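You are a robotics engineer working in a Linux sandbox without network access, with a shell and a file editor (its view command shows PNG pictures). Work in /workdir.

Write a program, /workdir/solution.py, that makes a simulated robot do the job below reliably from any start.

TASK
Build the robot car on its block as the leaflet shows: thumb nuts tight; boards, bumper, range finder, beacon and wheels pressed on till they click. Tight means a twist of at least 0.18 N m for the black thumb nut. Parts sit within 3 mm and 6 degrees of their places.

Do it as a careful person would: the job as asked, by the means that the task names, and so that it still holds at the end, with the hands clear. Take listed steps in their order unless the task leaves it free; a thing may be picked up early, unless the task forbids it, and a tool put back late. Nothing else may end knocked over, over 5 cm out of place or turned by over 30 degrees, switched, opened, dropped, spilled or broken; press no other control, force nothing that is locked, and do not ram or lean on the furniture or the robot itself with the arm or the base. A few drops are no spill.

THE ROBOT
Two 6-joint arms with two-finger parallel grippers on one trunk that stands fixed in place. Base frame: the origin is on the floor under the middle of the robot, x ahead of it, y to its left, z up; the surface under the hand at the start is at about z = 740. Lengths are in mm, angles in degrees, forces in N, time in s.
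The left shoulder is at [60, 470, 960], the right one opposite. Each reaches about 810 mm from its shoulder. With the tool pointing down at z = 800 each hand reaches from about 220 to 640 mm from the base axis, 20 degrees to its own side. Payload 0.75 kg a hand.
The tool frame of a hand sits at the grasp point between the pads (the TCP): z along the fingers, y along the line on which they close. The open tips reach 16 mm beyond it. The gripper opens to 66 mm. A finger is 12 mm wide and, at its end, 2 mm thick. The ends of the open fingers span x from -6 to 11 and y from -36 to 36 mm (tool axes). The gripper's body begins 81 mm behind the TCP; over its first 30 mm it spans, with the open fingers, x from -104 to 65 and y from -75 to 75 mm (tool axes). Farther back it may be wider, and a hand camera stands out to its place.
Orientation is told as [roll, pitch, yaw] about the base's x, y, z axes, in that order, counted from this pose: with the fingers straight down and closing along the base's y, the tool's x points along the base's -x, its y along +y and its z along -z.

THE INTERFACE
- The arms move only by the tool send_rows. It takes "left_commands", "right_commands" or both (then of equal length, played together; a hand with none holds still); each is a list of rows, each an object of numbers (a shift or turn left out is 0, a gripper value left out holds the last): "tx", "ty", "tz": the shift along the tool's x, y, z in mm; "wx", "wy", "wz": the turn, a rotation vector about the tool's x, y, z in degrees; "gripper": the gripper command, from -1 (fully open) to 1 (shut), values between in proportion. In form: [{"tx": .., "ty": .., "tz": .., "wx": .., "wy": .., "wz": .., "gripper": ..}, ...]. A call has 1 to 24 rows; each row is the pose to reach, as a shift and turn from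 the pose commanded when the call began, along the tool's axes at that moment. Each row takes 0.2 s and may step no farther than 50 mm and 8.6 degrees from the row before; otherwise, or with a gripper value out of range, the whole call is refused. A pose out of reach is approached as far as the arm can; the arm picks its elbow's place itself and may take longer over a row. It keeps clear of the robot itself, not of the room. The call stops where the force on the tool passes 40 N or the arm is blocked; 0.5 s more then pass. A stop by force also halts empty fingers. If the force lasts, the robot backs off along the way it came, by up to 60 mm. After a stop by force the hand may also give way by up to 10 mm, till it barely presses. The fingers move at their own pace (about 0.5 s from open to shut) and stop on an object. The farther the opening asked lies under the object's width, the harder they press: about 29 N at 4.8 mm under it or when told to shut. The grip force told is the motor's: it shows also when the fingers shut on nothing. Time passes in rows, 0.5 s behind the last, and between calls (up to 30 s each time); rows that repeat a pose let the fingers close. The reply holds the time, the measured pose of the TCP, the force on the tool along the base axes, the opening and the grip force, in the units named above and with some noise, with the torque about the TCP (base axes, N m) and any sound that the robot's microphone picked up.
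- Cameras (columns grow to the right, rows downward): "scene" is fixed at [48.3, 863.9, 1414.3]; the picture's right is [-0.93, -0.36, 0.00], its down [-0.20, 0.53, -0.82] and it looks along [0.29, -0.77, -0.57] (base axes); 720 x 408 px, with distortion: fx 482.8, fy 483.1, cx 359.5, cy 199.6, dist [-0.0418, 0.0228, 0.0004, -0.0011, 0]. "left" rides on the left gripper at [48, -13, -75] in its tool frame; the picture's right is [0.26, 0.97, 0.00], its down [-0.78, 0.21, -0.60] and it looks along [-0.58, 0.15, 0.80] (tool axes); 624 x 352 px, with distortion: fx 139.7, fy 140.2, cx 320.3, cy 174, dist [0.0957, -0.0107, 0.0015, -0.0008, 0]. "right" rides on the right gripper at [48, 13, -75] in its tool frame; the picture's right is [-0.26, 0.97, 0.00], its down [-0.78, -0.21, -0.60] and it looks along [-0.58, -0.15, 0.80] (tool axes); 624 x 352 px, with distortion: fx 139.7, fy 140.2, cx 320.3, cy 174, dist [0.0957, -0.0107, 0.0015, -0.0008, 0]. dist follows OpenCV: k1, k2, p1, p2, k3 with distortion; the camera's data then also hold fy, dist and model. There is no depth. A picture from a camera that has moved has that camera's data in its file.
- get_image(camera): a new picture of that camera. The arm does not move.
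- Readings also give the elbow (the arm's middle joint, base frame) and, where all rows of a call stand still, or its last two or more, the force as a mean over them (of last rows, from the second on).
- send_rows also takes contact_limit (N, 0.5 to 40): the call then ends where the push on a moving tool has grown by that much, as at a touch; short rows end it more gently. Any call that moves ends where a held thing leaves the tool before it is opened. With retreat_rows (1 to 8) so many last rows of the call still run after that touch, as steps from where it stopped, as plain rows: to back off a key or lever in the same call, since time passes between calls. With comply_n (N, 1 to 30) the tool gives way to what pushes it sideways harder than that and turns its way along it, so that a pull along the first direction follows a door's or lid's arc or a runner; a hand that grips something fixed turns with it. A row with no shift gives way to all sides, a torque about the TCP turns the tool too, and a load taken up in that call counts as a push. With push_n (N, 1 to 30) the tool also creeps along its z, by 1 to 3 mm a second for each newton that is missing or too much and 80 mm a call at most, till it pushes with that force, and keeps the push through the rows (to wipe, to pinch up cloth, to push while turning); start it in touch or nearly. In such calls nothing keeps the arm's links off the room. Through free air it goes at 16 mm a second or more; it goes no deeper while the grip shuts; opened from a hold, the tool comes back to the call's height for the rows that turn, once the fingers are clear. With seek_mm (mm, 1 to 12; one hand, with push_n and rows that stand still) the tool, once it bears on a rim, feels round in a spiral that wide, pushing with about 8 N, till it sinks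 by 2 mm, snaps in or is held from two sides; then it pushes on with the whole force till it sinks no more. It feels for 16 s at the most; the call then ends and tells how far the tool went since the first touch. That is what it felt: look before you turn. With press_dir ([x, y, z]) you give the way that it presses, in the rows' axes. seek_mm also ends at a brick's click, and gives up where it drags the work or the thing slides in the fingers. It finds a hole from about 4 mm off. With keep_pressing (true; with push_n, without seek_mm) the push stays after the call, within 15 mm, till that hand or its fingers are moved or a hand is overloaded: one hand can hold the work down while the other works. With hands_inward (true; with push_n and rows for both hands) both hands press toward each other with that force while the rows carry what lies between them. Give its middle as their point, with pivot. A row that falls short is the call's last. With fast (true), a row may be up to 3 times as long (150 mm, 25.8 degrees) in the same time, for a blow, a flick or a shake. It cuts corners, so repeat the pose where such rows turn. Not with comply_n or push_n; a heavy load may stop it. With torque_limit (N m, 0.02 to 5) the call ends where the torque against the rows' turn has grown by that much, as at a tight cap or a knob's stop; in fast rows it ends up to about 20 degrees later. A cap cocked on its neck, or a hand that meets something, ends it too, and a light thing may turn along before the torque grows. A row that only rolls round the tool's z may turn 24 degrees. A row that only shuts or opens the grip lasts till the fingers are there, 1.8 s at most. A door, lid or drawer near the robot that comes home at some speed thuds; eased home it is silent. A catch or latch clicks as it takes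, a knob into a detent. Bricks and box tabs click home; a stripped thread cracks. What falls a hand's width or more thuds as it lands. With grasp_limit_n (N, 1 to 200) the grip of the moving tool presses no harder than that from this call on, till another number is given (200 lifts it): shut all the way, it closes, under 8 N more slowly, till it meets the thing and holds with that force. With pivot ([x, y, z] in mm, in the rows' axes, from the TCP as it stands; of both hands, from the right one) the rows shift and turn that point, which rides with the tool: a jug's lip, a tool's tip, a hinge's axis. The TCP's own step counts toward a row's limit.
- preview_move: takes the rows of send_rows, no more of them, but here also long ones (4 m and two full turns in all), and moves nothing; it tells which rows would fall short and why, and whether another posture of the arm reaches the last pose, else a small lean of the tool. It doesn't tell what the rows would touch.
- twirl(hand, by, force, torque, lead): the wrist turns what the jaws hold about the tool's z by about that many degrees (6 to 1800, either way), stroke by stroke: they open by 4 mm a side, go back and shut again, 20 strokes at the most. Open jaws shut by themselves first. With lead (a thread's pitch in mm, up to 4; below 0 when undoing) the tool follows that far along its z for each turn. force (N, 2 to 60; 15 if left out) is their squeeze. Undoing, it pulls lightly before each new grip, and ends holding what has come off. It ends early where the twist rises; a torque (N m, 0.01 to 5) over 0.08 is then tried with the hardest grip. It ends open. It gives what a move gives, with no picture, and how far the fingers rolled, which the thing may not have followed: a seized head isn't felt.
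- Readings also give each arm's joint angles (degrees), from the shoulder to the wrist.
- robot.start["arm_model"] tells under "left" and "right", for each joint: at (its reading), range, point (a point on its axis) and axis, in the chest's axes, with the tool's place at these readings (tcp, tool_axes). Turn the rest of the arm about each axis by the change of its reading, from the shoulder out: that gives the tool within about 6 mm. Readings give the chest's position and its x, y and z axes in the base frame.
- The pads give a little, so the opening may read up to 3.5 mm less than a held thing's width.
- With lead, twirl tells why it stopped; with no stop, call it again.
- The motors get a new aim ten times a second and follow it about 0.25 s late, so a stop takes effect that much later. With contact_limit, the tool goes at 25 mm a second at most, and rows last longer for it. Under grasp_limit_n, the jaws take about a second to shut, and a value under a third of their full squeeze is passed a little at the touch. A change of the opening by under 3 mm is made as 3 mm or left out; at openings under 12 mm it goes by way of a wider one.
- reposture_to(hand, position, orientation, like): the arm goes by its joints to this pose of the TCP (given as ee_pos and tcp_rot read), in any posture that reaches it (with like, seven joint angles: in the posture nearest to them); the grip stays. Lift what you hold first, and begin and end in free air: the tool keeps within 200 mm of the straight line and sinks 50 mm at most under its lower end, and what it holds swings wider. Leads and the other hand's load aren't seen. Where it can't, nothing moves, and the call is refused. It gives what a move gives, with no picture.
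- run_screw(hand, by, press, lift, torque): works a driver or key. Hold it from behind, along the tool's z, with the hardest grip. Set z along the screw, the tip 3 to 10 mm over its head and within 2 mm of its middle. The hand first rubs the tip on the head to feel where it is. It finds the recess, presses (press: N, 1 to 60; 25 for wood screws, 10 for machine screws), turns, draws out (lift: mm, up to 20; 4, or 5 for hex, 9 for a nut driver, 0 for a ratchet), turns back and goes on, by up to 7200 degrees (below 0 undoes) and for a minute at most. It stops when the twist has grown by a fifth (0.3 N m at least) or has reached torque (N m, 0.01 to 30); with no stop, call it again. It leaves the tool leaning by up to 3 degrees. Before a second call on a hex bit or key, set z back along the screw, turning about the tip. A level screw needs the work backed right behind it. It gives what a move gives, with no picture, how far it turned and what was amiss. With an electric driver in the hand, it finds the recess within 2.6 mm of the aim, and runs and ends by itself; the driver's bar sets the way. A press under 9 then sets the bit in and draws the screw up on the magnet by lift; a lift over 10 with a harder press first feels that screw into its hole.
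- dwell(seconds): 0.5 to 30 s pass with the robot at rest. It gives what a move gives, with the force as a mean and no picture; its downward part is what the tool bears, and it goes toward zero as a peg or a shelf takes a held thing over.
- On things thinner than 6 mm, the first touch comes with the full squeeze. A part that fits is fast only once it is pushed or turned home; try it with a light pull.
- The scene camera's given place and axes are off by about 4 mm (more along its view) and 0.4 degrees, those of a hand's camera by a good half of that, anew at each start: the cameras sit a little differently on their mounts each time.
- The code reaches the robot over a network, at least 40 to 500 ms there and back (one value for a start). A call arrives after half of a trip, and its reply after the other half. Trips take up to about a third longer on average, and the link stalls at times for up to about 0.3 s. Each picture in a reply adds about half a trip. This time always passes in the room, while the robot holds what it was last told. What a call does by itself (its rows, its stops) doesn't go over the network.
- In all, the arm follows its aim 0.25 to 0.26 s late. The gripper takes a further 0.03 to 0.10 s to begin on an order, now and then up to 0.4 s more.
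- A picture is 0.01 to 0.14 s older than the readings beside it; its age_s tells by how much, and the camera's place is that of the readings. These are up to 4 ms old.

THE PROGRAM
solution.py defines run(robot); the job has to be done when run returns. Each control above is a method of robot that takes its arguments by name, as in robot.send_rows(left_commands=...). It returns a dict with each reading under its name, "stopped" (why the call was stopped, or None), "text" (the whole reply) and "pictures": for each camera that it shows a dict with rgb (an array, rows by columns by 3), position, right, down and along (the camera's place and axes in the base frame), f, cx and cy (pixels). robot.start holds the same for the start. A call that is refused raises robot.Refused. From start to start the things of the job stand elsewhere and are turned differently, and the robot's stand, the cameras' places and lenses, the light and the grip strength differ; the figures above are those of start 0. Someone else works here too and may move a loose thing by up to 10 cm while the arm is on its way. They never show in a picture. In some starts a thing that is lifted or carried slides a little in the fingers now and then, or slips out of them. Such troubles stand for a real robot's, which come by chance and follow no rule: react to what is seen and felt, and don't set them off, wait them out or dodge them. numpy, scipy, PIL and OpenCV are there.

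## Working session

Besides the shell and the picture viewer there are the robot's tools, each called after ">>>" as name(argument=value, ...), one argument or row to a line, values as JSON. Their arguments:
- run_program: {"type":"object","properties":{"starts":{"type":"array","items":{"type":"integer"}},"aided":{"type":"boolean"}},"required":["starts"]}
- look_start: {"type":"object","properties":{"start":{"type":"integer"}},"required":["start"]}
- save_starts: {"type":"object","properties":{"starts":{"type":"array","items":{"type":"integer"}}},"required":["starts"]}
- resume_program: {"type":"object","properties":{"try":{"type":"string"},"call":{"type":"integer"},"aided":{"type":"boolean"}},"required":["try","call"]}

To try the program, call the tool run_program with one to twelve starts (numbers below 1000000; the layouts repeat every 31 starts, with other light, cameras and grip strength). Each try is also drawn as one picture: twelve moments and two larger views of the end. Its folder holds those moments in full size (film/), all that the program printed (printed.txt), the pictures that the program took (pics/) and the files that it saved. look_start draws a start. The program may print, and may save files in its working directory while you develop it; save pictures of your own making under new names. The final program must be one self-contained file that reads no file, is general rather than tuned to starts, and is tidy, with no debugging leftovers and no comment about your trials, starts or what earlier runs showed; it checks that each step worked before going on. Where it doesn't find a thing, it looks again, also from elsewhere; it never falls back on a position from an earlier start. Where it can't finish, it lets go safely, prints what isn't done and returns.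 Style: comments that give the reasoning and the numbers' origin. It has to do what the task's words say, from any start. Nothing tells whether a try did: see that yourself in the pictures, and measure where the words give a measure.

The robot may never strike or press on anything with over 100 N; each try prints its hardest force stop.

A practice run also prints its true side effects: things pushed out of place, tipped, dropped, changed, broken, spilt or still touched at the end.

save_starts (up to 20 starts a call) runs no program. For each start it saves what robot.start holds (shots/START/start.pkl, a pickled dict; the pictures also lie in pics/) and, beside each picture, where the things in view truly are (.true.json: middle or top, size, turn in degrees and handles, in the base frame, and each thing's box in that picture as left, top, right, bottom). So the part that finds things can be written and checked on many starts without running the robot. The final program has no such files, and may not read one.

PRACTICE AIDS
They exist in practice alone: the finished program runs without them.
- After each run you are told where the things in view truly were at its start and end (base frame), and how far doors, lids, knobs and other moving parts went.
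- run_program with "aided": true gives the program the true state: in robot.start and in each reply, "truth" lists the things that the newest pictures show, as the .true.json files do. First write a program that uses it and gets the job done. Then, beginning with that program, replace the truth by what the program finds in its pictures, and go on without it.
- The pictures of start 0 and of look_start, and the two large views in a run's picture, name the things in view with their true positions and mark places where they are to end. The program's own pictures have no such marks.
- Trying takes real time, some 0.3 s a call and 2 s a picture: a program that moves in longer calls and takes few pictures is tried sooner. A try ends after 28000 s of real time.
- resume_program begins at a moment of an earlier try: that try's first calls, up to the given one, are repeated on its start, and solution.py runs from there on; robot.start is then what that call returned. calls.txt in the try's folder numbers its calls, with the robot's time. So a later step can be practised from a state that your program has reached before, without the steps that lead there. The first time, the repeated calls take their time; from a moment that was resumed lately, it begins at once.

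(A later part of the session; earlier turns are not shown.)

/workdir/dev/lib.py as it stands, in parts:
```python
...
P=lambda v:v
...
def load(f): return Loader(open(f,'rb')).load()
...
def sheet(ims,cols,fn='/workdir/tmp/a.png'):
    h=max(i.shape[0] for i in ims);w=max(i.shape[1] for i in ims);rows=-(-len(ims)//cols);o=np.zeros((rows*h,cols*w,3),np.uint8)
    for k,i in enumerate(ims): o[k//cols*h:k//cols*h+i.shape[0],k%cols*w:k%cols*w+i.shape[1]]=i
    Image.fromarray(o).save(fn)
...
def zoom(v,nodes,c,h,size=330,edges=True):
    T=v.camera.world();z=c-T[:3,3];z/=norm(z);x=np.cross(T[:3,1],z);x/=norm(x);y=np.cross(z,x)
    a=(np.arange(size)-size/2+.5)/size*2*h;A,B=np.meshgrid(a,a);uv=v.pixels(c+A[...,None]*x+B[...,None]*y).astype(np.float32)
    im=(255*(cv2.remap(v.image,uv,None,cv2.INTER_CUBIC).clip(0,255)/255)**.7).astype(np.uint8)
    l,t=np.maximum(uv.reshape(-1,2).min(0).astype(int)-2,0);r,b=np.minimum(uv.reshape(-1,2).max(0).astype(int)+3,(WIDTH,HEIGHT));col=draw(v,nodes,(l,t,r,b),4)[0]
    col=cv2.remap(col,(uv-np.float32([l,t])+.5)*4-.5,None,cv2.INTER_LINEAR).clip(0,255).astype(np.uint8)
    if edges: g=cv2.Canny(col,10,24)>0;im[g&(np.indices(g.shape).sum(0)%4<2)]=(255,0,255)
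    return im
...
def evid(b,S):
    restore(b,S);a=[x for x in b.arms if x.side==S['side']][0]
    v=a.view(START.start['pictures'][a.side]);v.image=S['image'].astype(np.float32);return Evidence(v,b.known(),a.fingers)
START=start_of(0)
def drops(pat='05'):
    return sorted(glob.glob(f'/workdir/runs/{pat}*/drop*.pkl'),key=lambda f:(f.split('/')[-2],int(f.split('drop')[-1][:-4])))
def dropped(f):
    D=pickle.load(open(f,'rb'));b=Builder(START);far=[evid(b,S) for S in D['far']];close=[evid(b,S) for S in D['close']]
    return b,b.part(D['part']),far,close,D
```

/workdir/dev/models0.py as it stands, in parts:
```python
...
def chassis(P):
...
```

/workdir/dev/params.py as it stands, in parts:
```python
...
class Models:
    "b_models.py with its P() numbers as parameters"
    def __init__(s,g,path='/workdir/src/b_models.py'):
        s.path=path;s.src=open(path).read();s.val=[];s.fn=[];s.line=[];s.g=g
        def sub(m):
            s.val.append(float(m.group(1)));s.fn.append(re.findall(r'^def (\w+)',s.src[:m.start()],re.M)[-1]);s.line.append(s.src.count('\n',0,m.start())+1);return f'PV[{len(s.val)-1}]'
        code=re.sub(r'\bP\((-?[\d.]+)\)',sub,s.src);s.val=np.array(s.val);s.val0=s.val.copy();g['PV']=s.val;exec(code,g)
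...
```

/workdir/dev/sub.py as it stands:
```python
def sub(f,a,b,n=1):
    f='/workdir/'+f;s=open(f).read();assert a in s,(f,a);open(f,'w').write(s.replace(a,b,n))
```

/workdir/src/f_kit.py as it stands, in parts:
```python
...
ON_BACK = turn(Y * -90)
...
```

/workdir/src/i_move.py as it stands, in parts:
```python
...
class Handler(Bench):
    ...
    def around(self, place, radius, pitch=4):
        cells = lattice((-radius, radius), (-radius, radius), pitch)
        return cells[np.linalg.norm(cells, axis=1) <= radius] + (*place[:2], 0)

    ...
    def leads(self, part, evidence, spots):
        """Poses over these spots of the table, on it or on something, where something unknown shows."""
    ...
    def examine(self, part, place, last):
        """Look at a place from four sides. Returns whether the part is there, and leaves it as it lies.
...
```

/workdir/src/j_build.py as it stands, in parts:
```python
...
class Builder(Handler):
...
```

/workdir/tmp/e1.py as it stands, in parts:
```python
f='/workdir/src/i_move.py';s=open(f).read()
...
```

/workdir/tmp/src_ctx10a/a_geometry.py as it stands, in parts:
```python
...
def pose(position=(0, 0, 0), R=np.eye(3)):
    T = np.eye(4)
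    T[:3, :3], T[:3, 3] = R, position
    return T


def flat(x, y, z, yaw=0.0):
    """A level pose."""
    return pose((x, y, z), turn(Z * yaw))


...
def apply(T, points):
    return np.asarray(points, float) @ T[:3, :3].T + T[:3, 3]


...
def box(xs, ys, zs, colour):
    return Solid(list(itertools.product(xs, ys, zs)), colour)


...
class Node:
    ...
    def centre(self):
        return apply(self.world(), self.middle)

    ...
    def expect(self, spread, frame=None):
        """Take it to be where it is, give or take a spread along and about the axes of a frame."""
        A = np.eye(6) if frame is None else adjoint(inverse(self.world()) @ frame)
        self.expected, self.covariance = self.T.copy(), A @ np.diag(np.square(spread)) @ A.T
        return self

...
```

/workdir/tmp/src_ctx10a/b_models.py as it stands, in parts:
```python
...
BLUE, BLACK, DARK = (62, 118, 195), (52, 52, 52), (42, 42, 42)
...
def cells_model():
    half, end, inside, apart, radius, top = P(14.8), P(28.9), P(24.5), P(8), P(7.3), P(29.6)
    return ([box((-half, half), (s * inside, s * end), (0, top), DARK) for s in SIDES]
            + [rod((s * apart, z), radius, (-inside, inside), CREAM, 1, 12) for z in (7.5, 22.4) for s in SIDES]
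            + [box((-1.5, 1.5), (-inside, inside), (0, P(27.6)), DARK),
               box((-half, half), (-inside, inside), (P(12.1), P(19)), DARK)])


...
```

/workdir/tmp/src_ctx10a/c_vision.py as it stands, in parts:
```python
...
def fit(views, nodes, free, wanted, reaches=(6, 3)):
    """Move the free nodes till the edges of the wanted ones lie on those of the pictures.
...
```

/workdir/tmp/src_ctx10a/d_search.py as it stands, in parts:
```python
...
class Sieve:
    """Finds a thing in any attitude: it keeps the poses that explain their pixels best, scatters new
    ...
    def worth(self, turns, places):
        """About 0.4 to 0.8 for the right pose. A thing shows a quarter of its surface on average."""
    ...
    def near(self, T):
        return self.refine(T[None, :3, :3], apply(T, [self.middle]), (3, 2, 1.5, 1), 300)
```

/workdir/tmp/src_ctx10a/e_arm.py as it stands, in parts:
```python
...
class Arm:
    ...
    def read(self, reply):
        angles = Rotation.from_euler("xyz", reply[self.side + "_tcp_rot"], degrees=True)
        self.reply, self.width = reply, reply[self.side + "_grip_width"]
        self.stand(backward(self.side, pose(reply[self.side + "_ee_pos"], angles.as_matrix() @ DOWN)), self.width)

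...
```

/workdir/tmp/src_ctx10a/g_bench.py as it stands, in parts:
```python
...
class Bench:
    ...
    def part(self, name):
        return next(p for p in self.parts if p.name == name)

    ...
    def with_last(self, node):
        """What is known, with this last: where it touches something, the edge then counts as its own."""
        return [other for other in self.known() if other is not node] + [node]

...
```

>>> run_program(
  starts=[13,14],
)

```text
start 13: the program ran to its end; ended at 1495 s after 682 calls; force stops 0; side effects: none; picture: runs/051_start13/film.png
truly, at the start (base frame, mm): drive motor middle [513.0, 59.0, 751.0], turned 178.0 degrees; drive motor middle [578.0, -150.0, 751.0], turned -15.0 degrees; motor clamp middle [292.0, 198.0, 749.0], turned 126.0 degrees; cell pack middle [619.0, 240.0, 755.0], turned 126.0 degrees; short spacer middle [504.0, 277.0, 746.0], turned -1.0 degrees; long spacer middle [587.0, 35.0, 760.0], turned 55.0 degrees; car deck middle [598.0, -390.0, 771.0], turned -101.0 degrees; purple battery middle [405.0, 78.0, 763.0], turned -66.0 degrees; kit wheel middle [540.0, 153.0, 773.0], turned 95.0 degrees; kit wheel middle [598.0, -254.0, 773.0], turned 85.0 degrees; driver board middle [441.0, 254.0, 755.0], turned 82.0 degrees; bumper middle [332.0, 285.0, 750.0], turned 0.0 degrees; black thumb nut middle [281.0, -228.0, 747.0], turned 39.0 degrees; black thumb nut middle [286.0, -339.0, 747.0], turned -162.0 degrees; kit breadboard middle [446.0, -187.0, 745.0], turned 53.0 degrees; controller board middle [283.0, -141.0, 750.0], turned 135.0 degrees
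truly, at the end (base frame, mm): drive motor middle [570.0, -5.0, 795.0], turned 161.0 degrees; drive motor middle [570.0, -96.0, 795.0], turned 15.0 degrees; motor clamp middle [587.0, -50.0, 810.0], turned 90.0 degrees; cell pack middle [518.0, -50.0, 799.0], turned 90.0 degrees; short spacer middle [299.0, 38.0, 747.0], turned -150.0 degrees; long spacer middle [438.0, -50.0, 804.0], turned -160.0 degrees; car deck middle [598.0, -390.0, 771.0], turned -101.0 degrees; purple battery middle [400.0, 86.0, 763.0], turned -71.0 degrees; kit wheel middle [540.0, 153.0, 773.0], turned 95.0 degrees; kit wheel middle [598.0, -254.0, 773.0], turned 85.0 degrees; driver board middle [472.0, -50.0, 799.0], turned -90.0 degrees; bumper middle [409.0, -50.0, 794.0], turned -90.0 degrees; black thumb nut middle [281.0, -228.0, 747.0], turned 39.0 degrees; black thumb nut middle [286.0, -339.0, 747.0], turned -162.0 degrees; kit breadboard middle [446.0, -187.0, 745.0], turned 53.0 degrees; controller board middle [283.0, -141.0, 750.0], turned 135.0 degrees
Trouble: the left motor fell out of the jaws.
Trouble: the right motor fell out of the jaws.
Trouble: the cell pack fell out of the jaws.
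Trouble: the motor clamp fell out of the jaws.
Trouble: the bumper fell out of the jaws.
Trouble: the driver board fell out of the jaws.
Trouble: the long spacer fell out of the jaws.
Trouble: the short spacer fell out of the jaws.
Trouble: reposture_to was refused (it found no way there; nothing moved).
Trouble: the left arm was stopped (out of reach).
Trouble: reposture_to was refused (it found no way there; nothing moved).
Trouble: reposture_to was refused (it found no way there; nothing moved).
Trouble: reposture_to was refused (it found no way there; nothing moved).
Trouble: reposture_to was refused (it found no way there; nothing moved).
Trouble: the left arm was stopped (out of reach).
GAVE UP short spacer the short spacer couldn't be fitted

start 14: the program ran to its end; ended at 4740 s after 1882 calls; force stops 0; side effects: none; picture: runs/051_start14/film.png
truly, at the start (base frame, mm): drive motor middle [479.0, 241.0, 751.0], turned -165.0 degrees; drive motor middle [593.0, -70.0, 751.0], turned 14.0 degrees; motor clamp middle [288.0, 378.0, 749.0], turned -163.0 degrees; cell pack middle [362.0, 233.0, 755.0], turned -44.0 degrees; short spacer middle [521.0, 389.0, 746.0], turned 129.0 degrees; long spacer middle [431.0, -83.0, 760.0], turned -150.0 degrees; car deck middle [550.0, -274.0, 771.0], turned -93.0 degrees; purple battery middle [570.0, 418.0, 763.0], turned 19.0 degrees; kit wheel middle [593.0, 286.0, 773.0], turned 92.0 degrees; kit wheel middle [583.0, -152.0, 773.0], turned 105.0 degrees; driver board middle [461.0, 308.0, 755.0], turned -8.0 degrees; bumper middle [495.0, 163.0, 750.0], turned 28.0 degrees; black thumb nut middle [376.0, -335.0, 747.0], turned 157.0 degrees; black thumb nut middle [415.0, 165.0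, 747.0], turned -128.0 degrees; kit breadboard middle [486.0, -91.0, 745.0], turned -84.0 degrees; controller board middle [348.0, -97.0, 750.0], turned 77.0 degrees
truly, at the end (base frame, mm): drive motor middle [569.0, 95.0, 795.0], turned -130.0 degrees; drive motor middle [667.0, -46.0, 751.0], turned 4.0 degrees; motor clamp middle [586.0, 49.0, 805.0], turned -90.0 degrees; cell pack middle [517.0, 50.0, 799.0], turned -90.0 degrees; long spacer middle [427.0, 53.0, 793.0], turned 84.0 degrees; car deck middle [550.0, -274.0, 771.0], turned -93.0 degrees; kit wheel middle [593.0, 286.0, 773.0], turned 92.0 degrees; kit wheel middle [583.0, -152.0, 773.0], turned 105.0 degrees; driver board middle [474.0, 83.0, 803.0], turned -85.0 degrees; bumper middle [408.0, 50.0, 794.0], turned -91.0 degrees; black thumb nut middle [376.0, -335.0, 747.0], turned 157.0 degrees; black thumb nut middle [415.0, 165.0, 747.0], turned -128.0 degrees; kit breadboard middle [486.0, -91.0, 745.0], turned -84.0 degrees; controller board middle [348.0, -97.0, 750.0], turned 77.0 degrees; range finder middle [468.0, -176.0, 749.0], turned -19.0 degrees; beacon middle [463.0, -397.0, 749.0], turned -176.0 degrees
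Trouble: the left motor fell out of the jaws.
Trouble: the right motor fell out of the jaws.
Trouble: no hand has the reach and the room for the right motor.
Trouble: no hand has the reach and the room for the right motor.
Trouble: no hand has the reach and the room for the right motor.
Trouble: no hand has the reach and the room for the right motor.
Trouble: no hand has the reach and the room for the right motor.
Trouble: no hand has the reach and the room for the right motor.
Trouble: no hand has the reach and the room for the right motor.
GAVE UP right motor the right motor couldn't be fitted
Trouble: the cell pack fell out of the jaws.
Trouble: the cell pack doesn't go in.
Trouble: the cell pack doesn't go in.
Trouble: the motor clamp fell out of the jaws.
Trouble: the bumper isn't where it was.
Trouble: the bumper fell out of the jaws.
Trouble: the driver board fell out of the jaws.
Trouble: the driver board can't be found.
Trouble: the driver board can't be found.
Trouble: the driver board can't be found.
Trouble: no hand has the reach and the room for the driver board.
Trouble: no hand has the reach and the room for the driver board.
Trouble: no hand has the reach and the room for the driver board.
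Trouble: no hand has the reach and the room for the driver board.
GAVE UP driver board the driver board couldn't be fitted
Trouble: the long spacer fell out of the jaws.
Trouble: the long spacer can't be found.
Trouble: the long spacer can't be found.
Trouble: the long spacer can't be found.
Trouble: the long spacer can't be found.
Trouble: the long spacer can't be found.
Trouble: the long spacer can't be found.
Trouble: the long spacer can't be found.
GAVE UP long spacer the long spacer couldn't be fitted
```

```bash
cd /workdir; grep -vE "^  #|^glance|^examine|^peck|^press|^find|^gripping|^width" runs/051_start13/notes.txt | cut -c1-170 | tail -n +4; grep -n -B30 -A12 "out of reach" runs/051_start13/log.txt | grep -E "####|reach|left_joint|left_ee|stopp" | head -30 | cut -c1-250
```

```text
== checkpoint 47 found
leg left motor left 13.04 False lean [18, 18] [ 4.  0. 14.] slant 0 
there? left motor 0.35 else 0.65 0.35 0.02 0.13
leg left motor right 8.16 True lean [48, 48] [ 4.  0. 14.] slant 0 
there? left motor 0.49 else 0.47 0.30 1.28 3.96
DROP left motor 0.37 [293.  55. 861.] over table 104.73
TROUBLE the left motor fell out of the jaws
votes 378.21
lies left motor True [286. 113. 758.] [ 0.02  0.87 -0.5 ] 1.36
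leg left motor left 16.74 False lean [46, 54] [ 6.  0. 11.] slant 0 
there? left motor 0.21 else 0.40 0.20 0.12 0.04
votes 515.65
leg left motor right 7.84 True lean [36, 54] [ 4.  0. 14.] slant 0 
there? left motor 0.49 else 0.43 0.48 0.13 0.95
votes 562.18
lowered 0.13
placed left motor 0.34 else 0.44 0.07 0.38
== checkpoint 134 left motor
leg right motor right 6.49 True lean [24, 24] [ 9.  0. 16.] slant 0 
there? right motor 0.40 else 0.57 0.42 0.59 0.88
DROP right motor 0.61 [ 564. -115.  826.] over table 74.96
TROUBLE the right motor fell out of the jaws
votes 244.60
lies right motor True [ 563. -130.  756.] [ 0.08 -0.94  0.33] -0.09
leg right motor right 27.64 False lean [34, 29] [ 6.  0. 11.] slant 0 
there? right motor 0.20 else 0.53 0.06 20.53 142.13
votes 338.88
leg right motor right 17.47 False lean [53, 42] [ 6.  0. 11.] slant 0 
there? right motor 0.47 else 0.49 0.45 0.15 0.01
votes 401.41
leg right motor right 9.48 False lean [0, 0] [ 4.  0. 14.] slant 0 
there? right motor 0.42 else 0.51 0.41 7.43 174.73
votes 503.86
leg right motor right 5.87 True lean [48, 42] [ 4.  0. 14.] slant 0 
there? right motor 0.38 else 0.48 0.18 6.01 3.33
votes 538.90
lowered -0.36
placed right motor 0.51 else 0.49 -0.17 0.68
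== checkpoint 233 right motor
leg cell pack left 8.46 True lean [54, 54] [ 0.  0. 17.] slant 0 
there? cell pack 0.77 else 0.49 0.79 0.09 0.03
DROP cell pack 0.19 [606. 245. 781.] over table 26.06
TROUBLE the cell pack fell out of the jaws
lies cell pack True [606. 245. 755.] [-0. -0.  1.] 0.10
leg cell pack left 8.45 True lean [54, 54] [ 0.  0. 17.] slant 0 
there? cell pack 0.75 else 0.46 0.75 0.08 0.01
lowered 0.42
placed cell pack 0.61 else 0.69 0.12 0.51
== checkpoint 286 cell pack
leg motor clamp left 12.26 False lean [6, 6] [0. 0. 7.] slant 0 
there? motor clamp 0.34 else 0.62 0.44 1.12 2.28
DROP motor clamp 0.62 [281. 122. 783.] over table 33.17
TROUBLE the motor clamp fell out of the jaws
lies motor clamp True [281. 123. 749.] [ 0. -0.  1.] 0.15
leg motor clamp right 9.30 True lean [42, 42] [ 0. 12.  7.] slant 0 
there? motor clamp 0.38 else 0.56 0.37 0.12 0.17
lowered -0.53
placed motor clamp 0.38 else 0.39 -0.13 0.47
== checkpoint 340 motor clamp
leg bumper left 9.06 True lean [25, 25] [-2. 12. 13.] slant 6 
there? bumper 0.73 else 0.71 0.73 0.03 0.01
DROP bumper 0.73 [397.  -8. 883.] over table 133.14
TROUBLE the bumper fell out of the jaws
lies bumper True [422.  61. 749.] [-1.  0.  0.] 0.22
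leg bumper left 19.86 False lean [30, 60] [  0.  -32.   13.2] slant 0 
there? bumper 0.33 else 0.61 0.22 1.39 2.41
leg bumper right 5.77 True lean [36, 54] [-2.  0. 13.] slant 0 
there? bumper 0.56 else 0.57 0.54 0.22 0.09
placed bumper 0.55 else 0.54 -0.00 0.37
== checkpoint 419 bumper
leg driver board left 8.75 False lean [0, 0] [0.  0.  5.5] slant 0 
there? driver board 0.44 else 0.52 0.45 0.03 0.03
leg driver board right 4.92 True lean [12, 12] [0.  0.  5.5] slant 0 
there? driver board 0.44 else 0.44 0.44 0.02 0.03
travel right 0.16 9.28 [273.  28. 781.] [460. -43. 824.]
DROP driver board 0.70 [424. -34. 919.] over table 160.94
TROUBLE the driver board fell out of the jaws
lies driver board True [432.  96. 755.] [-0. -0.  1.] 0.36
leg driver board left 9.07 False lean [0, 0] [0.  0.  5.5] slant 0 
there? driver board 0.44 else 0.45 0.45 0.02 0.08
travel left 0.10 7.77 [433.  90. 783.] [272.  38. 781.]
leg driver board right 4.98 True lean [12, 12] [0.  0.  5.5] slant 0 
there? driver board 0.44 else 0.44 0.45 0.04 0.11
travel right 0.16 9.31 [273.  39. 780.] [461. -43. 824.]
placed driver board 0.42 else 0.43 -0.07 0.26
== checkpoint 511 driver board
leg long spacer left 5.67 True lean [36, 36] [ 0.  0. 28.] slant 0 
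there? long spacer 0.47 else 0.69 0.47 0.07 0.02
travel left 0.15 13.38 [571.  46. 802.] [422. -41. 896.]
DROP long spacer 0.84 [438. -38. 878.] over table 118.18
TROUBLE the long spacer fell out of the jaws
lies long spacer True [452.  -8. 792.] [ 1.    0.   -0.01] 44.42
leg long spacer right 6.42 True lean [48, 48] [ 0.  0. 28.] slant 0 
there? long spacer 0.31 else 0.58 0.25 14.04 4.24
lowered -3.37
placed long spacer 0.31 else 0.39 -0.00 0.00
== checkpoint 564 long spacer
leg short spacer left 9.49 False lean [0, 0] [0.  0.  7.5] slant 0 
there? short spacer 0.68 else 0.73 0.68 0.04 0.00
DROP short spacer 0.76 [292.  56. 824.] over table 76.90
TROUBLE the short spacer fell out of the jaws
TROUBLE reposture_to was refused (it found no way there; nothing moved)
TROUBLE the left arm was stopped (out of reach)
TROUBLE reposture_to was refused (it found no way there; nothing moved)
TROUBLE reposture_to was refused (it found no way there; nothing moved)
TROUBLE reposture_to was refused (it found no way there; nothing moved)
TROUBLE reposture_to was refused (it found no way there; nothing moved)
TROUBLE the left arm was stopped (out of reach)
GAVE UP short spacer the short spacer couldn't be fitted
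9178-left_joint angles: [64.2, 56.6, 0.0, 52.7, -3.6, 71.9, 45.3]
9191-#### 594 get_image {'camera': 'left'} 
9193-#### 595 send_rows {'left_commands': 18} 
9195-left_ee_pos: [240.4, 13.1, 778.5]
9201-left_joint angles: [69.7, 41.9, 0.0, 81.6, -3.7, 57.6, -32.3]
9203:left hand out of reach, approached as far as the arm can: row 16 (row 16: the arm would meet the robot's body; short by 6.0 mm and 5.0 degrees)
9215-#### 596 send_rows {'left_commands': 24} 
9357-left_joint angles: [64.2, 56.1, 0.0, 53.5, -3.6, 71.5, 44.5]
9370-#### 607 get_image {'camera': 'left'} 
9372-#### 608 send_rows {'left_commands': 18} 
9374-left_ee_pos: [240.8, 14.1, 780.5]
9380-left_joint angles: [69.6, 41.6, 0.0, 81.7, -3.6, 57.9, -31.6]
9382:left hand out of reach, approached as far as the arm can: row 16 (row 16: the arm would meet the robot's body; short by 8.0 mm and 6.0 degrees)
9394-#### 609 reposture_to {'hand': 'left', 'position': [243.2114070265854, 8.834879907686698, 789.9400251707876], 'orientation': [2.5740092318003445, 1.7807999590719854, -103.006885580196], 'like': [69.6, 41.6, 0.0, 81.7, -3.6, 57.9, -31.6]} 
9556-left_joint angles: [63.9, 56.4, 0.0, 52.7, -3.6, 72.0, 45.1]
9569-#### 621 get_image {'camera': 'left'} 
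9571-#### 622 send_rows {'left_commands': 18} 
9573-left_ee_pos: [240.0, 14.1, 779.9]
9579-left_joint angles: [69.7, 41.8, 0.0, 81.4, -3.7, 58.3, -32.4]
9581:left hand out of reach, approached as far as the arm can: row 16 (row 16: the arm would meet the robot's body; short by 6.0 mm and 5.0 degrees)
9593-#### 623 send_rows {'left_commands': 24} 
9735-left_joint angles: [64.1, 56.1, 0.0, 53.4, -3.7, 71.6, 44.7]
9748-#### 634 get_image {'camera': 'left'} 
9750-#### 635 send_rows {'left_commands': 18} 
9752-left_ee_pos: [240.5, 14.8, 780.1]
9758-left_joint angles: [69.6, 41.4, 0.0, 82.1, -3.7, 57.6, -32.1]
9760:left hand out of reach, approached as far as the arm can: row 16 (row 16: the arm would meet the robot's body; short by 7.0 mm and 6.0 degrees)
9772-#### 636 send_rows {'left_commands': 24} 
9914-left_joint angles: [64.1, 55.9, 0.0, 53.1, -3.6, 71.9, 44.6]
9927-#### 647 get_image {'camera': 'left'} 
```

```bash
cd /workdir; grep -vE "^  #|^glance|^examine|^peck|^press|^find|^gripping|^width" runs/051_start14/notes.txt | cut -c1-150 | tail -n +4
```

```text
== checkpoint 47 found
leg left motor left 5.01 True lean [24, 24] [ 4.  0. 14.] slant 0 
there? left motor 0.44 else 0.61 0.47 0.36 0.76
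DROP left motor 0.93 [568. 102. 821.] over table 70.51
TROUBLE the left motor fell out of the jaws
votes 241.27
lies left motor True [567.  95. 800.] [0.01 0.88 0.48] 43.86
leg left motor left 24.40 False lean [30, 11] [ 6.  0. 11.] slant 0 
there? left motor 0.34 else 0.45 0.04 24.03 152.53
votes 289.82
leg left motor left 17.48 False lean [47, 48] [ 6.  0. 11.] slant 0 
there? left motor 0.43 else 0.54 0.14 42.40 171.97
votes 362.58
leg left motor right 9.57 False lean [6, 6] [ 4.  0. 14.] slant 0 
there? left motor 0.46 else 0.54 0.39 7.65 175.72
votes 513.51
SLID left motor 0.14 [0.37 0.36] [ 0.   -0.1   2.48 -0.07 -1.71  0.15] 17.20
leg left motor left 5.89 True lean [48, 42] [ 4.  0. 14.] slant 0 
there? left motor 0.55 else 0.42 0.50 7.72 179.08
votes 571.29
lowered -1.29
placed left motor 0.44 else 0.43 -0.17 0.09
== checkpoint 150 left motor
leg right motor right 10.84 True lean [42, 42] [-27.    0.   14.5] slant 0 
there? right motor 0.53 else 0.42 0.53 0.50 0.32
DROP right motor 0.37 [594. -55. 826.] over table 74.85
TROUBLE the right motor fell out of the jaws
FLIP -367.71
lies right motor True [666. -44. 751.] [-0. -0. -1.] 0.10
TROUBLE no hand has the reach and the room for the right motor
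votes 419.37
lies right motor True [666. -44. 751.] [-0.  0. -1.] 0.09
TROUBLE no hand has the reach and the room for the right motor
votes 471.82
lies right motor True [666. -44. 751.] [-0.  0. -1.] -0.01
TROUBLE no hand has the reach and the room for the right motor
votes 506.48
lies right motor True [666. -44. 751.] [-0.  0. -1.] 0.00
TROUBLE no hand has the reach and the room for the right motor
votes 449.78
lies right motor True [666. -44. 751.] [-0.  0. -1.] 0.17
TROUBLE no hand has the reach and the room for the right motor
votes 456.31
lies right motor True [666. -44. 751.] [-0.  0. -1.] 0.12
TROUBLE no hand has the reach and the room for the right motor
votes 502.14
lies right motor True [666. -44. 751.] [-0.  0. -1.] 0.07
TROUBLE no hand has the reach and the room for the right motor
GAVE UP right motor the right motor couldn't be fitted
== checkpoint 299 right motor
leg cell pack left 4.66 True lean [24, 24] [ 0.  0. 17.] slant 0 
there? cell pack 0.64 else 0.65 0.63 0.05 0.20
DROP cell pack 0.61 [459. 111. 837.] over table 75.10
TROUBLE the cell pack fell out of the jaws
lies cell pack True [468. 214. 755.] [-1. -0. -0.] -0.04
leg cell pack left 9.20 True lean [30, 60] [ 0.  0. 17.] slant 0 
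there? cell pack 0.21 else 0.36 0.10 8.58 94.17
TROUBLE the cell pack doesn't go in
lies cell pack True [469. 216. 755.] [1. 0. 0.] -0.18
leg cell pack left 9.23 True lean [30, 60] [ 0.  0. 17.] slant 0 
there? cell pack 0.21 else 0.36 0.06 13.97 137.36
TROUBLE the cell pack doesn't go in
lies cell pack True [471. 218. 755.] [ 1.  0. -0.] -0.09
leg cell pack left 9.22 True lean [30, 60] [ 0.  0. 17.] slant 0 
there? cell pack 0.21 else 0.36 0.20 0.09 0.95
lowered 2.35
placed cell pack 0.31 else 0.33 0.05 0.35
== checkpoint 579 cell pack
leg motor clamp left 9.03 True lean [42, 42] [ 0. 12.  7.] slant 0 
there? motor clamp 0.34 else 0.55 0.35 0.06 0.27
DROP motor clamp 0.19 [282. 382. 786.] over table 36.41
TROUBLE the motor clamp fell out of the jaws
travel left 0.53 1.15 [237. 330. 817.] [222. 427. 817.]
lies motor clamp True [278. 385. 748.] [ 0. -0.  1.] -0.53
leg motor clamp left 9.13 True lean [42, 42] [ 0. 12.  7.] slant 0 
there? motor clamp 0.33 else 0.50 0.34 0.06 0.10
lowered -0.87
placed motor clamp 0.20 else 0.27 -0.03 0.66
== checkpoint 631 motor clamp
leg bumper left 5.24 True lean [18, 18] [-2. 12. 13.] slant 0 
there? bumper 0.00 else 0.61 0.23 89.48 130.53
TROUBLE the bumper isn't where it was
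lies bumper True [495. 259. 748.] [-1.  0. -0.] -0.57
leg bumper left 18.08 False lean [30, 60] [ 0. 14. 10.] slant 0 
there? bumper 0.62 else 0.68 0.63 0.03 0.02
DROP bumper 0.62 [318.  46. 839.] over table 50.38
TROUBLE the bumper fell out of the jaws
lies bumper True [312.  16. 749.] [-1. -0. -0.] 0.15
leg bumper left 15.25 False lean [48, 42] [ 0.  32.  13.2] slant 0 
there? bumper 0.64 else 0.43 0.65 0.46 0.01
leg bumper left 5.80 True lean [36, 54] [-2.  0. 13.] slant 0 
there? bumper 0.72 else 0.55 0.67 2.91 1.88
placed bumper 0.59 else 0.57 -0.01 1.08
== checkpoint 727 bumper
leg driver board left 5.11 True lean [12, 12] [0.  0.  5.5] slant 0 
there? driver board 0.41 else 0.48 0.41 0.00 0.01
travel left 0.21 8.81 [457. 313. 778.] [464.  54. 822.]
DROP driver board 0.73 [474.  82. 854.] over table 98.08
TROUBLE the driver board fell out of the jaws
lies driver board False [474.  82. 855.] [ 0.01 -0.04  1.  ] 98.66
lies driver board False [474.  82. 855.] [ 0.01 -0.04  1.  ] 98.66
lies driver board False [474.  82. 855.] [ 0.01 -0.04  1.  ] 98.66
lies driver board False [474.  82. 855.] [ 0.01 -0.04  1.  ] 98.66
lies driver board False [474.  82. 855.] [ 0.01 -0.04  1.  ] 98.66
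lies driver board False [474.  82. 855.] [ 0.01 -0.04  1.  ] 98.66
TROUBLE the driver board can't be found
lies driver board False [474.  82. 855.] [ 0.01 -0.04  1.  ] 98.66
lies driver board False [474.  82. 855.] [ 0.01 -0.04  1.  ] 98.66
lies driver board False [474.  82. 855.] [ 0.01 -0.04  1.  ] 98.66
lies driver board False [474.  82. 855.] [ 0.01 -0.04  1.  ] 98.66
lies driver board False [474.  82. 855.] [ 0.01 -0.04  1.  ] 98.66
lies driver board False [474.  82. 855.] [ 0.01 -0.04  1.  ] 98.66
TROUBLE the driver board can't be found
lies driver board False [474.  82. 855.] [ 0.01 -0.04  1.  ] 98.66
lies driver board False [474.  82. 855.] [ 0.01 -0.04  1.  ] 98.66
lies driver board False [474.  82. 855.] [ 0.01 -0.04  1.  ] 98.66
lies driver board False [474.  82. 855.] [ 0.01 -0.04  1.  ] 98.66
lies driver board False [474.  82. 855.] [ 0.01 -0.04  1.  ] 98.66
lies driver board False [474.  82. 855.] [ 0.01 -0.04  1.  ] 98.66
TROUBLE the driver board can't be found
lies driver board False [474.  82. 855.] [ 0.01 -0.04  1.  ] 98.66
lies driver board False [474.  82. 855.] [ 0.01 -0.04  1.  ] 98.66
lies driver board False [474.  82. 855.] [ 0.01 -0.04  1.  ] 98.66
lies driver board False [474.  82. 855.] [ 0.01 -0.04  1.  ] 98.66
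lies driver board False [474.  82. 855.] [ 0.01 -0.04  1.  ] 98.66
lies driver board True [820. 311. 739.] [-0.59 -0.08 -0.81] -14.18
TROUBLE no hand has the reach and the room for the driver board
lies driver board False [820. 311. 739.] [-0.59 -0.08 -0.81] -14.18
lies driver board False [820. 311. 739.] [-0.59 -0.08 -0.81] -14.18
lies driver board True [779. 319. 729.] [-0.32 -0.14 -0.94] -23.82
TROUBLE no hand has the reach and the room for the driver board
lies driver board False [779. 319. 729.] [-0.32 -0.14 -0.94] -23.82
lies driver board True [811. 332. 750.] [-0.44  0.   -0.9 ] -0.01
TROUBLE no hand has the reach and the room for the driver board
travel left 0.08 17.69 [689. 354. 895.] [710. 375. 791.]
lies driver board False [811. 332. 750.] [-0.44  0.   -0.9 ] -0.01
lies driver board False [811. 332. 750.] [-0.44  0.   -0.9 ] -0.01
lies driver board True [808. 329. 739.] [-0.    0.12 -0.99] -16.86
TROUBLE no hand has the reach and the room for the driver board
GAVE UP driver board the driver board couldn't be fitted
== checkpoint 1212 driver board
leg long spacer right 4.65 True lean [24, 24] [ 0.  0. 28.] slant 0 
there? long spacer 0.34 else 0.71 0.39 0.07 0.00
DROP long spacer 0.84 [433.  50. 907.] over table 147.26
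TROUBLE the long spacer fell out of the jaws
lies long spacer False [433.  51. 911.] [ 0.04 -0.    1.  ] 150.45
lies long spacer False [433.  51. 911.] [ 0.04 -0.    1.  ] 150.45
lies long spacer False [433.  51. 911.] [ 0.04 -0.    1.  ] 150.45
lies long spacer False [433.  51. 911.] [ 0.04 -0.    1.  ] 150.45
lies long spacer False [433.  51. 911.] [ 0.04 -0.    1.  ] 150.45
lies long spacer False [433.  51. 911.] [ 0.04 -0.    1.  ] 150.45
TROUBLE the long spacer can't be found
lies long spacer False [433.  51. 911.] [ 0.04 -0.    1.  ] 150.45
lies long spacer False [433.  51. 911.] [ 0.04 -0.    1.  ] 150.45
lies long spacer False [433.  51. 911.] [ 0.04 -0.    1.  ] 150.45
lies long spacer False [433.  51. 911.] [ 0.04 -0.    1.  ] 150.45
lies long spacer False [433.  51. 911.] [ 0.04 -0.    1.  ] 150.45
lies long spacer False [433.  51. 911.] [ 0.04 -0.    1.  ] 150.45
TROUBLE the long spacer can't be found
lies long spacer False [433.  51. 911.] [ 0.04 -0.    1.  ] 150.45
lies long spacer False [433.  51. 911.] [ 0.04 -0.    1.  ] 150.45
lies long spacer False [433.  51. 911.] [ 0.04 -0.    1.  ] 150.45
lies long spacer False [433.  51. 911.] [ 0.04 -0.    1.  ] 150.45
lies long spacer False [433.  51. 911.] [ 0.04 -0.    1.  ] 150.45
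lies long spacer False [433.  51. 911.] [ 0.04 -0.    1.  ] 150.45
TROUBLE the long spacer can't be found
lies long spacer False [433.  51. 911.] [ 0.04 -0.    1.  ] 150.45
lies long spacer False [433.  51. 911.] [ 0.04 -0.    1.  ] 150.45
lies long spacer False [433.  51. 911.] [ 0.04 -0.    1.  ] 150.45
lies long spacer False [433.  51. 911.] [ 0.04 -0.    1.  ] 150.45
lies long spacer False [433.  51. 911.] [ 0.04 -0.    1.  ] 150.45
lies long spacer False [433.  51. 911.] [ 0.04 -0.    1.  ] 150.45
TROUBLE the long spacer can't be found
lies long spacer False [433.  51. 911.] [ 0.04 -0.    1.  ] 150.45
lies long spacer False [433.  51. 911.] [ 0.04 -0.    1.  ] 150.45
lies long spacer False [433.  51. 911.] [ 0.04 -0.    1.  ] 150.45
lies long spacer False [433.  51. 911.] [ 0.04 -0.    1.  ] 150.45
lies long spacer False [433.  51. 911.] [ 0.04 -0.    1.  ] 150.45
lies long spacer False [433.  51. 911.] [ 0.04 -0.    1.  ] 150.45
TROUBLE the long spacer can't be found
lies long spacer False [433.  51. 911.] [ 0.04 -0.    1.  ] 150.45
lies long spacer False [433.  51. 911.] [ 0.04 -0.    1.  ] 150.45
lies long spacer False [433.  51. 911.] [ 0.04 -0.    1.  ] 150.45
lies long spacer False [433.  51. 911.] [ 0.04 -0.    1.  ] 150.45
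lies long spacer False [433.  51. 911.] [ 0.04 -0.    1.  ] 150.45
lies long spacer False [433.  51. 911.] [ 0.04 -0.    1.  ] 150.45
TROUBLE the long spacer can't be found
lies long spacer False [433.  51. 911.] [ 0.04 -0.    1.  ] 150.45
lies long spacer False [433.  51. 911.] [ 0.04 -0.    1.  ] 150.45
lies long spacer False [433.  51. 911.] [ 0.04 -0.    1.  ] 150.45
lies long spacer False [433.  51. 911.] [ 0.04 -0.    1.  ] 150.45
lies long spacer False [433.  51. 911.] [ 0.04 -0.    1.  ] 150.45
lies long spacer False [433.  51. 911.] [ 0.04 -0.    1.  ] 150.45
TROUBLE the long spacer can't be found
GAVE UP long spacer the long spacer couldn't be fitted
```

```bash
cd /workdir; cat >> dev/lib.py <<'E'
def glanced(run,first,count):
    "Builder and the evidence of so many glances from call first on"
    ns=sorted(n for n in (int(f.split('gl')[-1][:-4]) for f in glob.glob(f'/workdir/runs/{run}*/gl*.pkl')) if n>=first)[:count]
    b=Builder(START);return b,[evid(b,pickle.load(open(glob.glob(f'/workdir/runs/{run}*/gl{n}.pkl')[0],'rb'))) for n in ns],ns
E
cat > tmp/t9.py <<'E'
exec(open('/workdir/dev/lib.py').read())
ims=[]
for name,first,c in(('driver board',728,(474-8,83+5,803)),('long spacer',1213,(427-8,53+5,793))):
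    b,E,ns=glanced('051_start14',first,7);p=b.part(name);c=np.array(c,float);print(ns,b.chassis.T[:3,3])
    place=p.centre()*(1,1,0)+Z*760
    print([(apply(T,p.middle)).round().tolist() for T in b.leads(p,E[:3],b.around(place,190,6))])
    ims+=[zoom(e.view,[],c,60,200,False) for e in E[:3]+E[3:5]]
sheet(ims,5)
E
python tmp/t9.py; grep -A12 "^DROP driver" runs/051_start14/notes.txt | cut -c1-150
```

```text
[747, 749, 751, 754, 756, 758, 760] [510.3   53.48 783.8 ]
[[474.0, 89.0, 796.0], [474.0, 89.0, 799.0], [475.0, 89.0, 805.0], [473.0, 88.0, 795.0], [539.0, 52.0, 818.0], [637.0, -21.0, 778.0], [532.0, 54.0, 823.0], [645.0, -23.0, 771.0]]
[1234, 1236, 1238, 1241, 1243, 1245, 1247] [510.3   53.48 783.8 ]
[[425.0, 58.0, 793.0], [425.0, 56.0, 792.0], [425.0, 58.0, 792.0], [610.0, -21.0, 823.0], [468.0, 88.0, 785.0], [467.0, 87.0, 787.0], [537.0, 62.0, 811.0], [559.0, 83.0, 785.0]]
DROP driver board 0.73 [474.  82. 854.] over table 98.08
TROUBLE the driver board fell out of the jaws
glance left 0.34 [ 0.14 -0.22  0.13  0.05 -0.   -0.04]
glance left 0.43 [-0.25 -0.12  0.01  0.02 -0.02 -0.02]
glance left 0.37 [ 0.17  0.22  0.02 -0.02  0.03 -0.  ]
glance left 0.26 [ 0.35 -0.33  0.16  0.11 -0.07 -0.03]
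glance left 0.39 [-0.09 -0.22 -0.05 -0.01 -0.02 -0.05]
glance left 0.31 [-0.14  0.41  0.18 -0.02 -0.01  0.01]
glance left 0.29 [ 0.34  0.11  0.09  0.01  0.01 -0.04]
examine driver board 0.32 0.07 0.03 [473.  92. 798.] [-0.  -0.8  0.6]
examine driver board 0.27 0.07 0.04 [474.  80. 792.] [0.  0.5 0.9]
examine driver board 0.24 0.06 0.01 [461.  81. 786.] [-0.2  1.   0.2]
examine driver board 0.24 0.05 -0.02 [474.  86. 793.] [-0.1 -0.9 -0.4]
```

View /workdir/tmp/a.png

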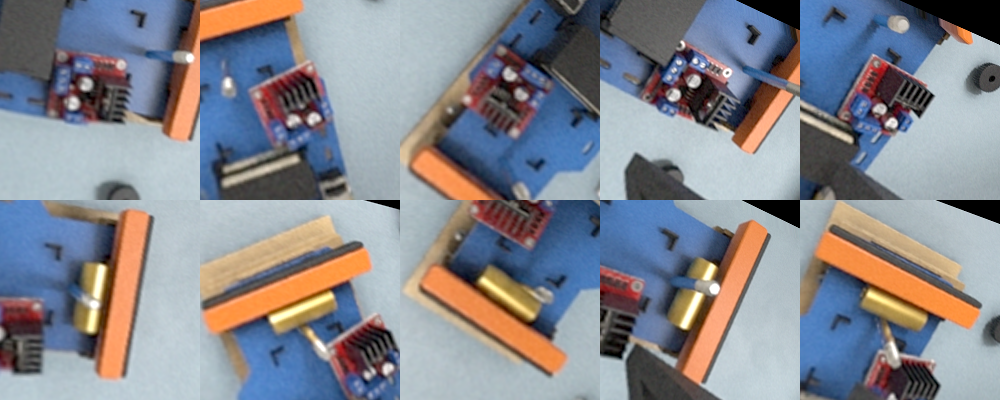

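```bash
cd /workdir; cat > tmp/t9.py <<'E'
exec(open('/workdir/dev/lib.py').read())
ims=[]
for run,first in(('051_start14',300),('051_start13',234)):
    b,E,ns=glanced(run,first,7);p=b.part('cell pack');c=np.array((466,216,755.) if '14' in run else (606,245,755.))
    ims+=[zoom(e.view,[],c,42,250,False) for e in E[3:]]
b,p,far,close,D=dropped(drops()[10]);c0=np.array(D['truth']['centre'])+(-8,5,0)
ims+=[zoom(e.view,[],c0,42,250,False) for e in close]
sheet(ims,4)
E
python tmp/t9.py; grep -A12 "^DROP long" runs/051_start14/notes.txt | grep -v glance| cut -c1-150
```

```text
DROP long spacer 0.84 [433.  50. 907.] over table 147.26
TROUBLE the long spacer fell out of the jaws
examine long spacer 0.41 0.04 -0.00 [427.  56. 792.] [-0.9 -0.4 -0.1]
examine long spacer 0.38 0.04 -0.01 [427.  57. 789.] [ 1.  -0.2 -0.2]
examine long spacer 0.32 0.04 -0.05 [430.  55. 791.] [-0.3 -0.9  0.4]
examine long spacer 0.31 0.04 -0.19 [426.  55. 782.] [ 0.4  0.5 -0.8]
```

View /workdir/tmp/a.png

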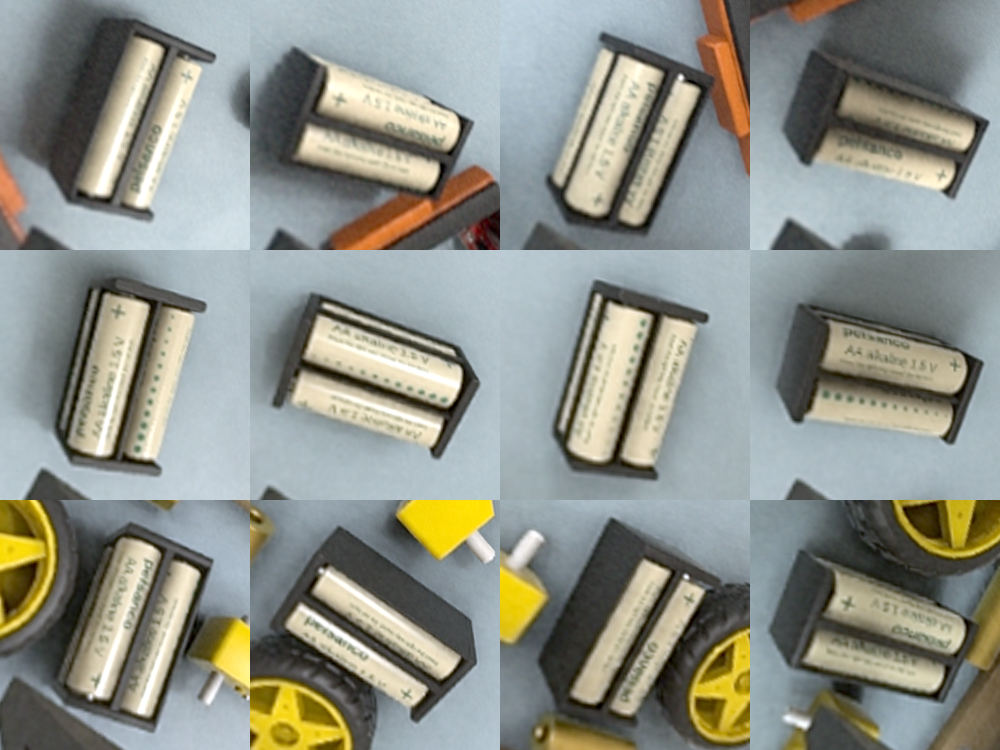

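```bash
cd /workdir; cat > tmp/e1.py <<'E'
exec(open('/workdir/dev/sub.py').read())
sub('src/b_models.py','''            + [box((-1.5, 1.5), (-inside, inside), (0, P(27.6)), DARK),
               box((-half, half), (-inside, inside), (P(12.1), P(19)), DARK)])''','''            + [box((-1.5, 1.5), (-inside, inside), (0, P(27.6)), DARK)]
            + [box((-half, half), (-inside, inside), zs, DARK) for zs in ((0, 2), (P(12.1), P(19)))])''')
E
python tmp/e1.py; cat > tmp/t9.py <<'E'
exec(open('/workdir/dev/lib.py').read())
ims=[]
for name,first,T in(('driver board',728,flat(471,88,787,5)),('long spacer',1213,flat(425,56.5,791.6,84)@pose(R=ON_BACK)@flat(0,0,-20)),('cell pack',300,None)):
    b,E,ns=glanced('051_start14',first,7);p=b.part(name);close=E[3:];p.parent=None;p.votes=0
    if T is None:
        b.glances=lambda s:close;b.round_about=lambda *a:0;b.examine(p,np.array((466,216,755.)),p.T)
    else:
        p.T=T;S=Sieve(close,p)
        p.expect((4,4,4,8,8,8),pose(p.centre()));ag=fit([e.view for e in close],b.with_last(p),[p],[p],(8,5,3))[p]
        print(name,ag,S.worth(p.T[None,:3,:3],p.centre()[None]),p.centre(),p.T[2,:3],S.near(p.T)[0])
    ims+=[zoom(e.view,b.with_last(p),p.centre(),42,250) for e in close]
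sheet(ims,4)
E
python tmp/t9.py; sed -n 1,105p src/d_search.py
```

```text
driver board (np.float64(0.3199207628575243), 1298) [0.33] [473.26  86.12 803.2 ] [-0.01 -0.2   0.98] 0.3469612058152188
long spacer (np.float64(0.058133919307379676), 389) [0.37] [425.04  56.42 792.65] [ 1.   -0.05  0.01] 0.45178771168326604
examine cell pack 0.53 0.41 -0.01 [468. 214. 755.] [-1.   0.  -0.1]
examine cell pack 0.53 0.41 0.05 [468. 214. 755.] [-1.  0.  0.]
examine cell pack 0.52 0.42 0.05 [468. 214. 755.] [-1.  0. -0.]
lies cell pack True [468. 214. 755.] [-1.  0. -0.] 0.00


# ----------------------------------------------------------------------------------------------
# Searching: where would a model explain colours in the pictures that nothing known explains?
# ----------------------------------------------------------------------------------------------

TABLE_TOP = 740.0
MAP_CORNER, MAP_SIZE = (100, -700), (850, 1400)      # the table and a little more
FARTHEST = 420.0        # mm from a camera; beyond it a small part covers too few pixels
ANY_COLOUR = 0.65       # the cost of a wrong colour on a part, which has print, shine and blurred detail


def tones(colour):
    """Brightness and two hues on a log scale, so that shade changes only the first."""
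    c = np.log(np.maximum(colour, 0) + np.float32(12))
    return np.stack([(c[..., 0] + c[..., 1] + c[..., 2]) / 3, c[..., 0] - c[..., 1], c[..., 2] - c[..., 1]], -1)


def unlike(seen, model):
    """From 0 for the same tone toward 1. Strong hues vary more, and dark ones are noisier."""
    hue = 0.022 + 0.25 * np.maximum(np.hypot(model[..., 1], model[..., 2]) - 0.14, 0) + 1.5 * np.exp(-model[..., 0])
    d = seen - model
    far = ((d[..., 0] / 0.25) ** 2 + (d[..., 1] ** 2 + d[..., 2] ** 2) / hue ** 2) ** 2
    return far / (far + 50)


def surface(solids, count):
    """About count points spread evenly over the outside: places, normals, colours, area of each."""
    triangles, normals, colours = [], [], []
    for solid in solids:
        hull = ConvexHull(solid.corners)
        triangles.append(solid.corners[hull.simplices])
        normals.append(hull.equations[:, :3])
        colours += [solid.colour] * len(hull.simplices)
    triangles, normals, colours = np.vstack(triangles), np.vstack(normals), np.array(colours)
    areas = np.linalg.norm(np.cross(*(triangles[:, 1:] - triangles[:, :1]).swapaxes(0, 1)), axis=1) / 2
    n = np.arange(4 * count) + 0.5
    which = np.searchsorted(np.cumsum(areas), n / len(n) * areas.sum())
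    a, b = np.sqrt(n * 0.7548777 % 1), n * 0.5698403 % 1              # a low-discrepancy sequence
    points = np.einsum("nk,nkd->nd", np.c_[1 - a, a * (1 - b), a * b], triangles[which])
    outside = np.nonzero(distance(solids, points + 0.02 * normals[which]) > 0)[0]
    keep = outside[np.linspace(0, len(outside) - 1, min(count, len(outside))).astype(int)]
    return points[keep], normals[which[keep]], colours[which[keep]], areas.sum() * len(outside) / len(n) / len(keep)


def distance(solids, points):
    """How far each point is outside the solids at least; below 0 inside."""
    beyond = np.vstack([s.normals for s in solids]) @ points.T - np.concatenate([s.offsets for s in solids])[:, None]
    return np.maximum.reduceat(beyond, np.cumsum([0] + [len(s.offsets) for s in solids[:-1]])).min(0)


class Evidence:
    """A view whose camera stays where it was, and how badly known things explain each pixel."""

    def __init__(self, view, known, hand):
        hidden = draw(view, hand, fine=1)[1] > 0
        self.view = copy.copy(view)
        self.view.camera = Node("camera", view.camera.world())
        self.view.usable = view.usable & (cv2.dilate(hidden.astype(np.uint8), np.ones((9, 9))) == 0)
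        colour, nearness = draw(self.view, known, fine=1)[:2]
        bare = self.view.usable & np.all(colour == TABLE, 2) & (nearness > 1 / 300)
        if bare.sum() > 5000:                                  # the exposure differs between pictures
            self.view.image = view.image * np.float32(TABLE / np.median(view.image[bare], 0))
        self.tones = tones(cv2.GaussianBlur(self.view.image, (0, 0), 0.7))
        self.unexplained, self.nearness = np.zeros((2, HEIGHT, WIDTH), np.float32)
        self.explain(known)

    def explain(self, known, window=(0, 0, WIDTH, HEIGHT)):
        left, top, right, bottom = window
        if right > left and bottom > top:
            colour, nearness = draw(self.view, known, window, 1)[:2]
            there = np.s_[top:bottom, left:right]
            self.unexplained[there] = unlike(self.tones[there], tones(soften(colour, 1, self.view.blur)))
            self.nearness[there] = np.where(self.view.usable[there], nearness, 1)

    def pixels(self, points):
        """For points in the camera's frame: their pixels' flat indices, and whether they show."""
        depth = np.maximum(points[..., 2], 1)
        u = (points[..., 0] / depth * FOCAL + (CENTRE[0] + 0.5)).clip(0, WIDTH - 1).astype(np.int32)
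        v = (points[..., 1] / depth * FOCAL + (CENTRE[1] + 0.5)).clip(0, HEIGHT - 1).astype(np.int32)
        index = v * WIDTH + u
        return index, (self.nearness.take(index) * (depth - 8) < 1) & (depth > 20)

    def gains(self, palette):
        """How much better each of these colours would explain each pixel, as one row."""
        return np.concatenate([(self.unexplained - np.minimum(unlike(self.tones, tone), ANY_COLOUR)).ravel()
                               for tone in tones(np.float32(0.88 * palette))])


def showing(node, evidence):
    """The views that show a thing's middle, the nearest first."""
    views = [e.view for e in evidence if e.pixels(apply(inverse(e.view.camera.T), node.centre()))[1]]
    return sorted(views, key=lambda view: norm(view.camera.T[:3, 3] - node.centre()))


def oddness(evidence, points):
    """How unexplained each point looks on the whole, over the pictures that show it."""
    total, weight = np.zeros((2, len(points)))
    for e in evidence:
        p = apply(inverse(e.view.camera.T), points)
        index, shows = e.pixels(p)
        away = np.linalg.norm(p, axis=1)
        w = shows * (away < FARTHEST) / away ** 2
        total, weight = total + w * e.unexplained.take(index), weight + w
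    return total / (weight + 1e-9)
```

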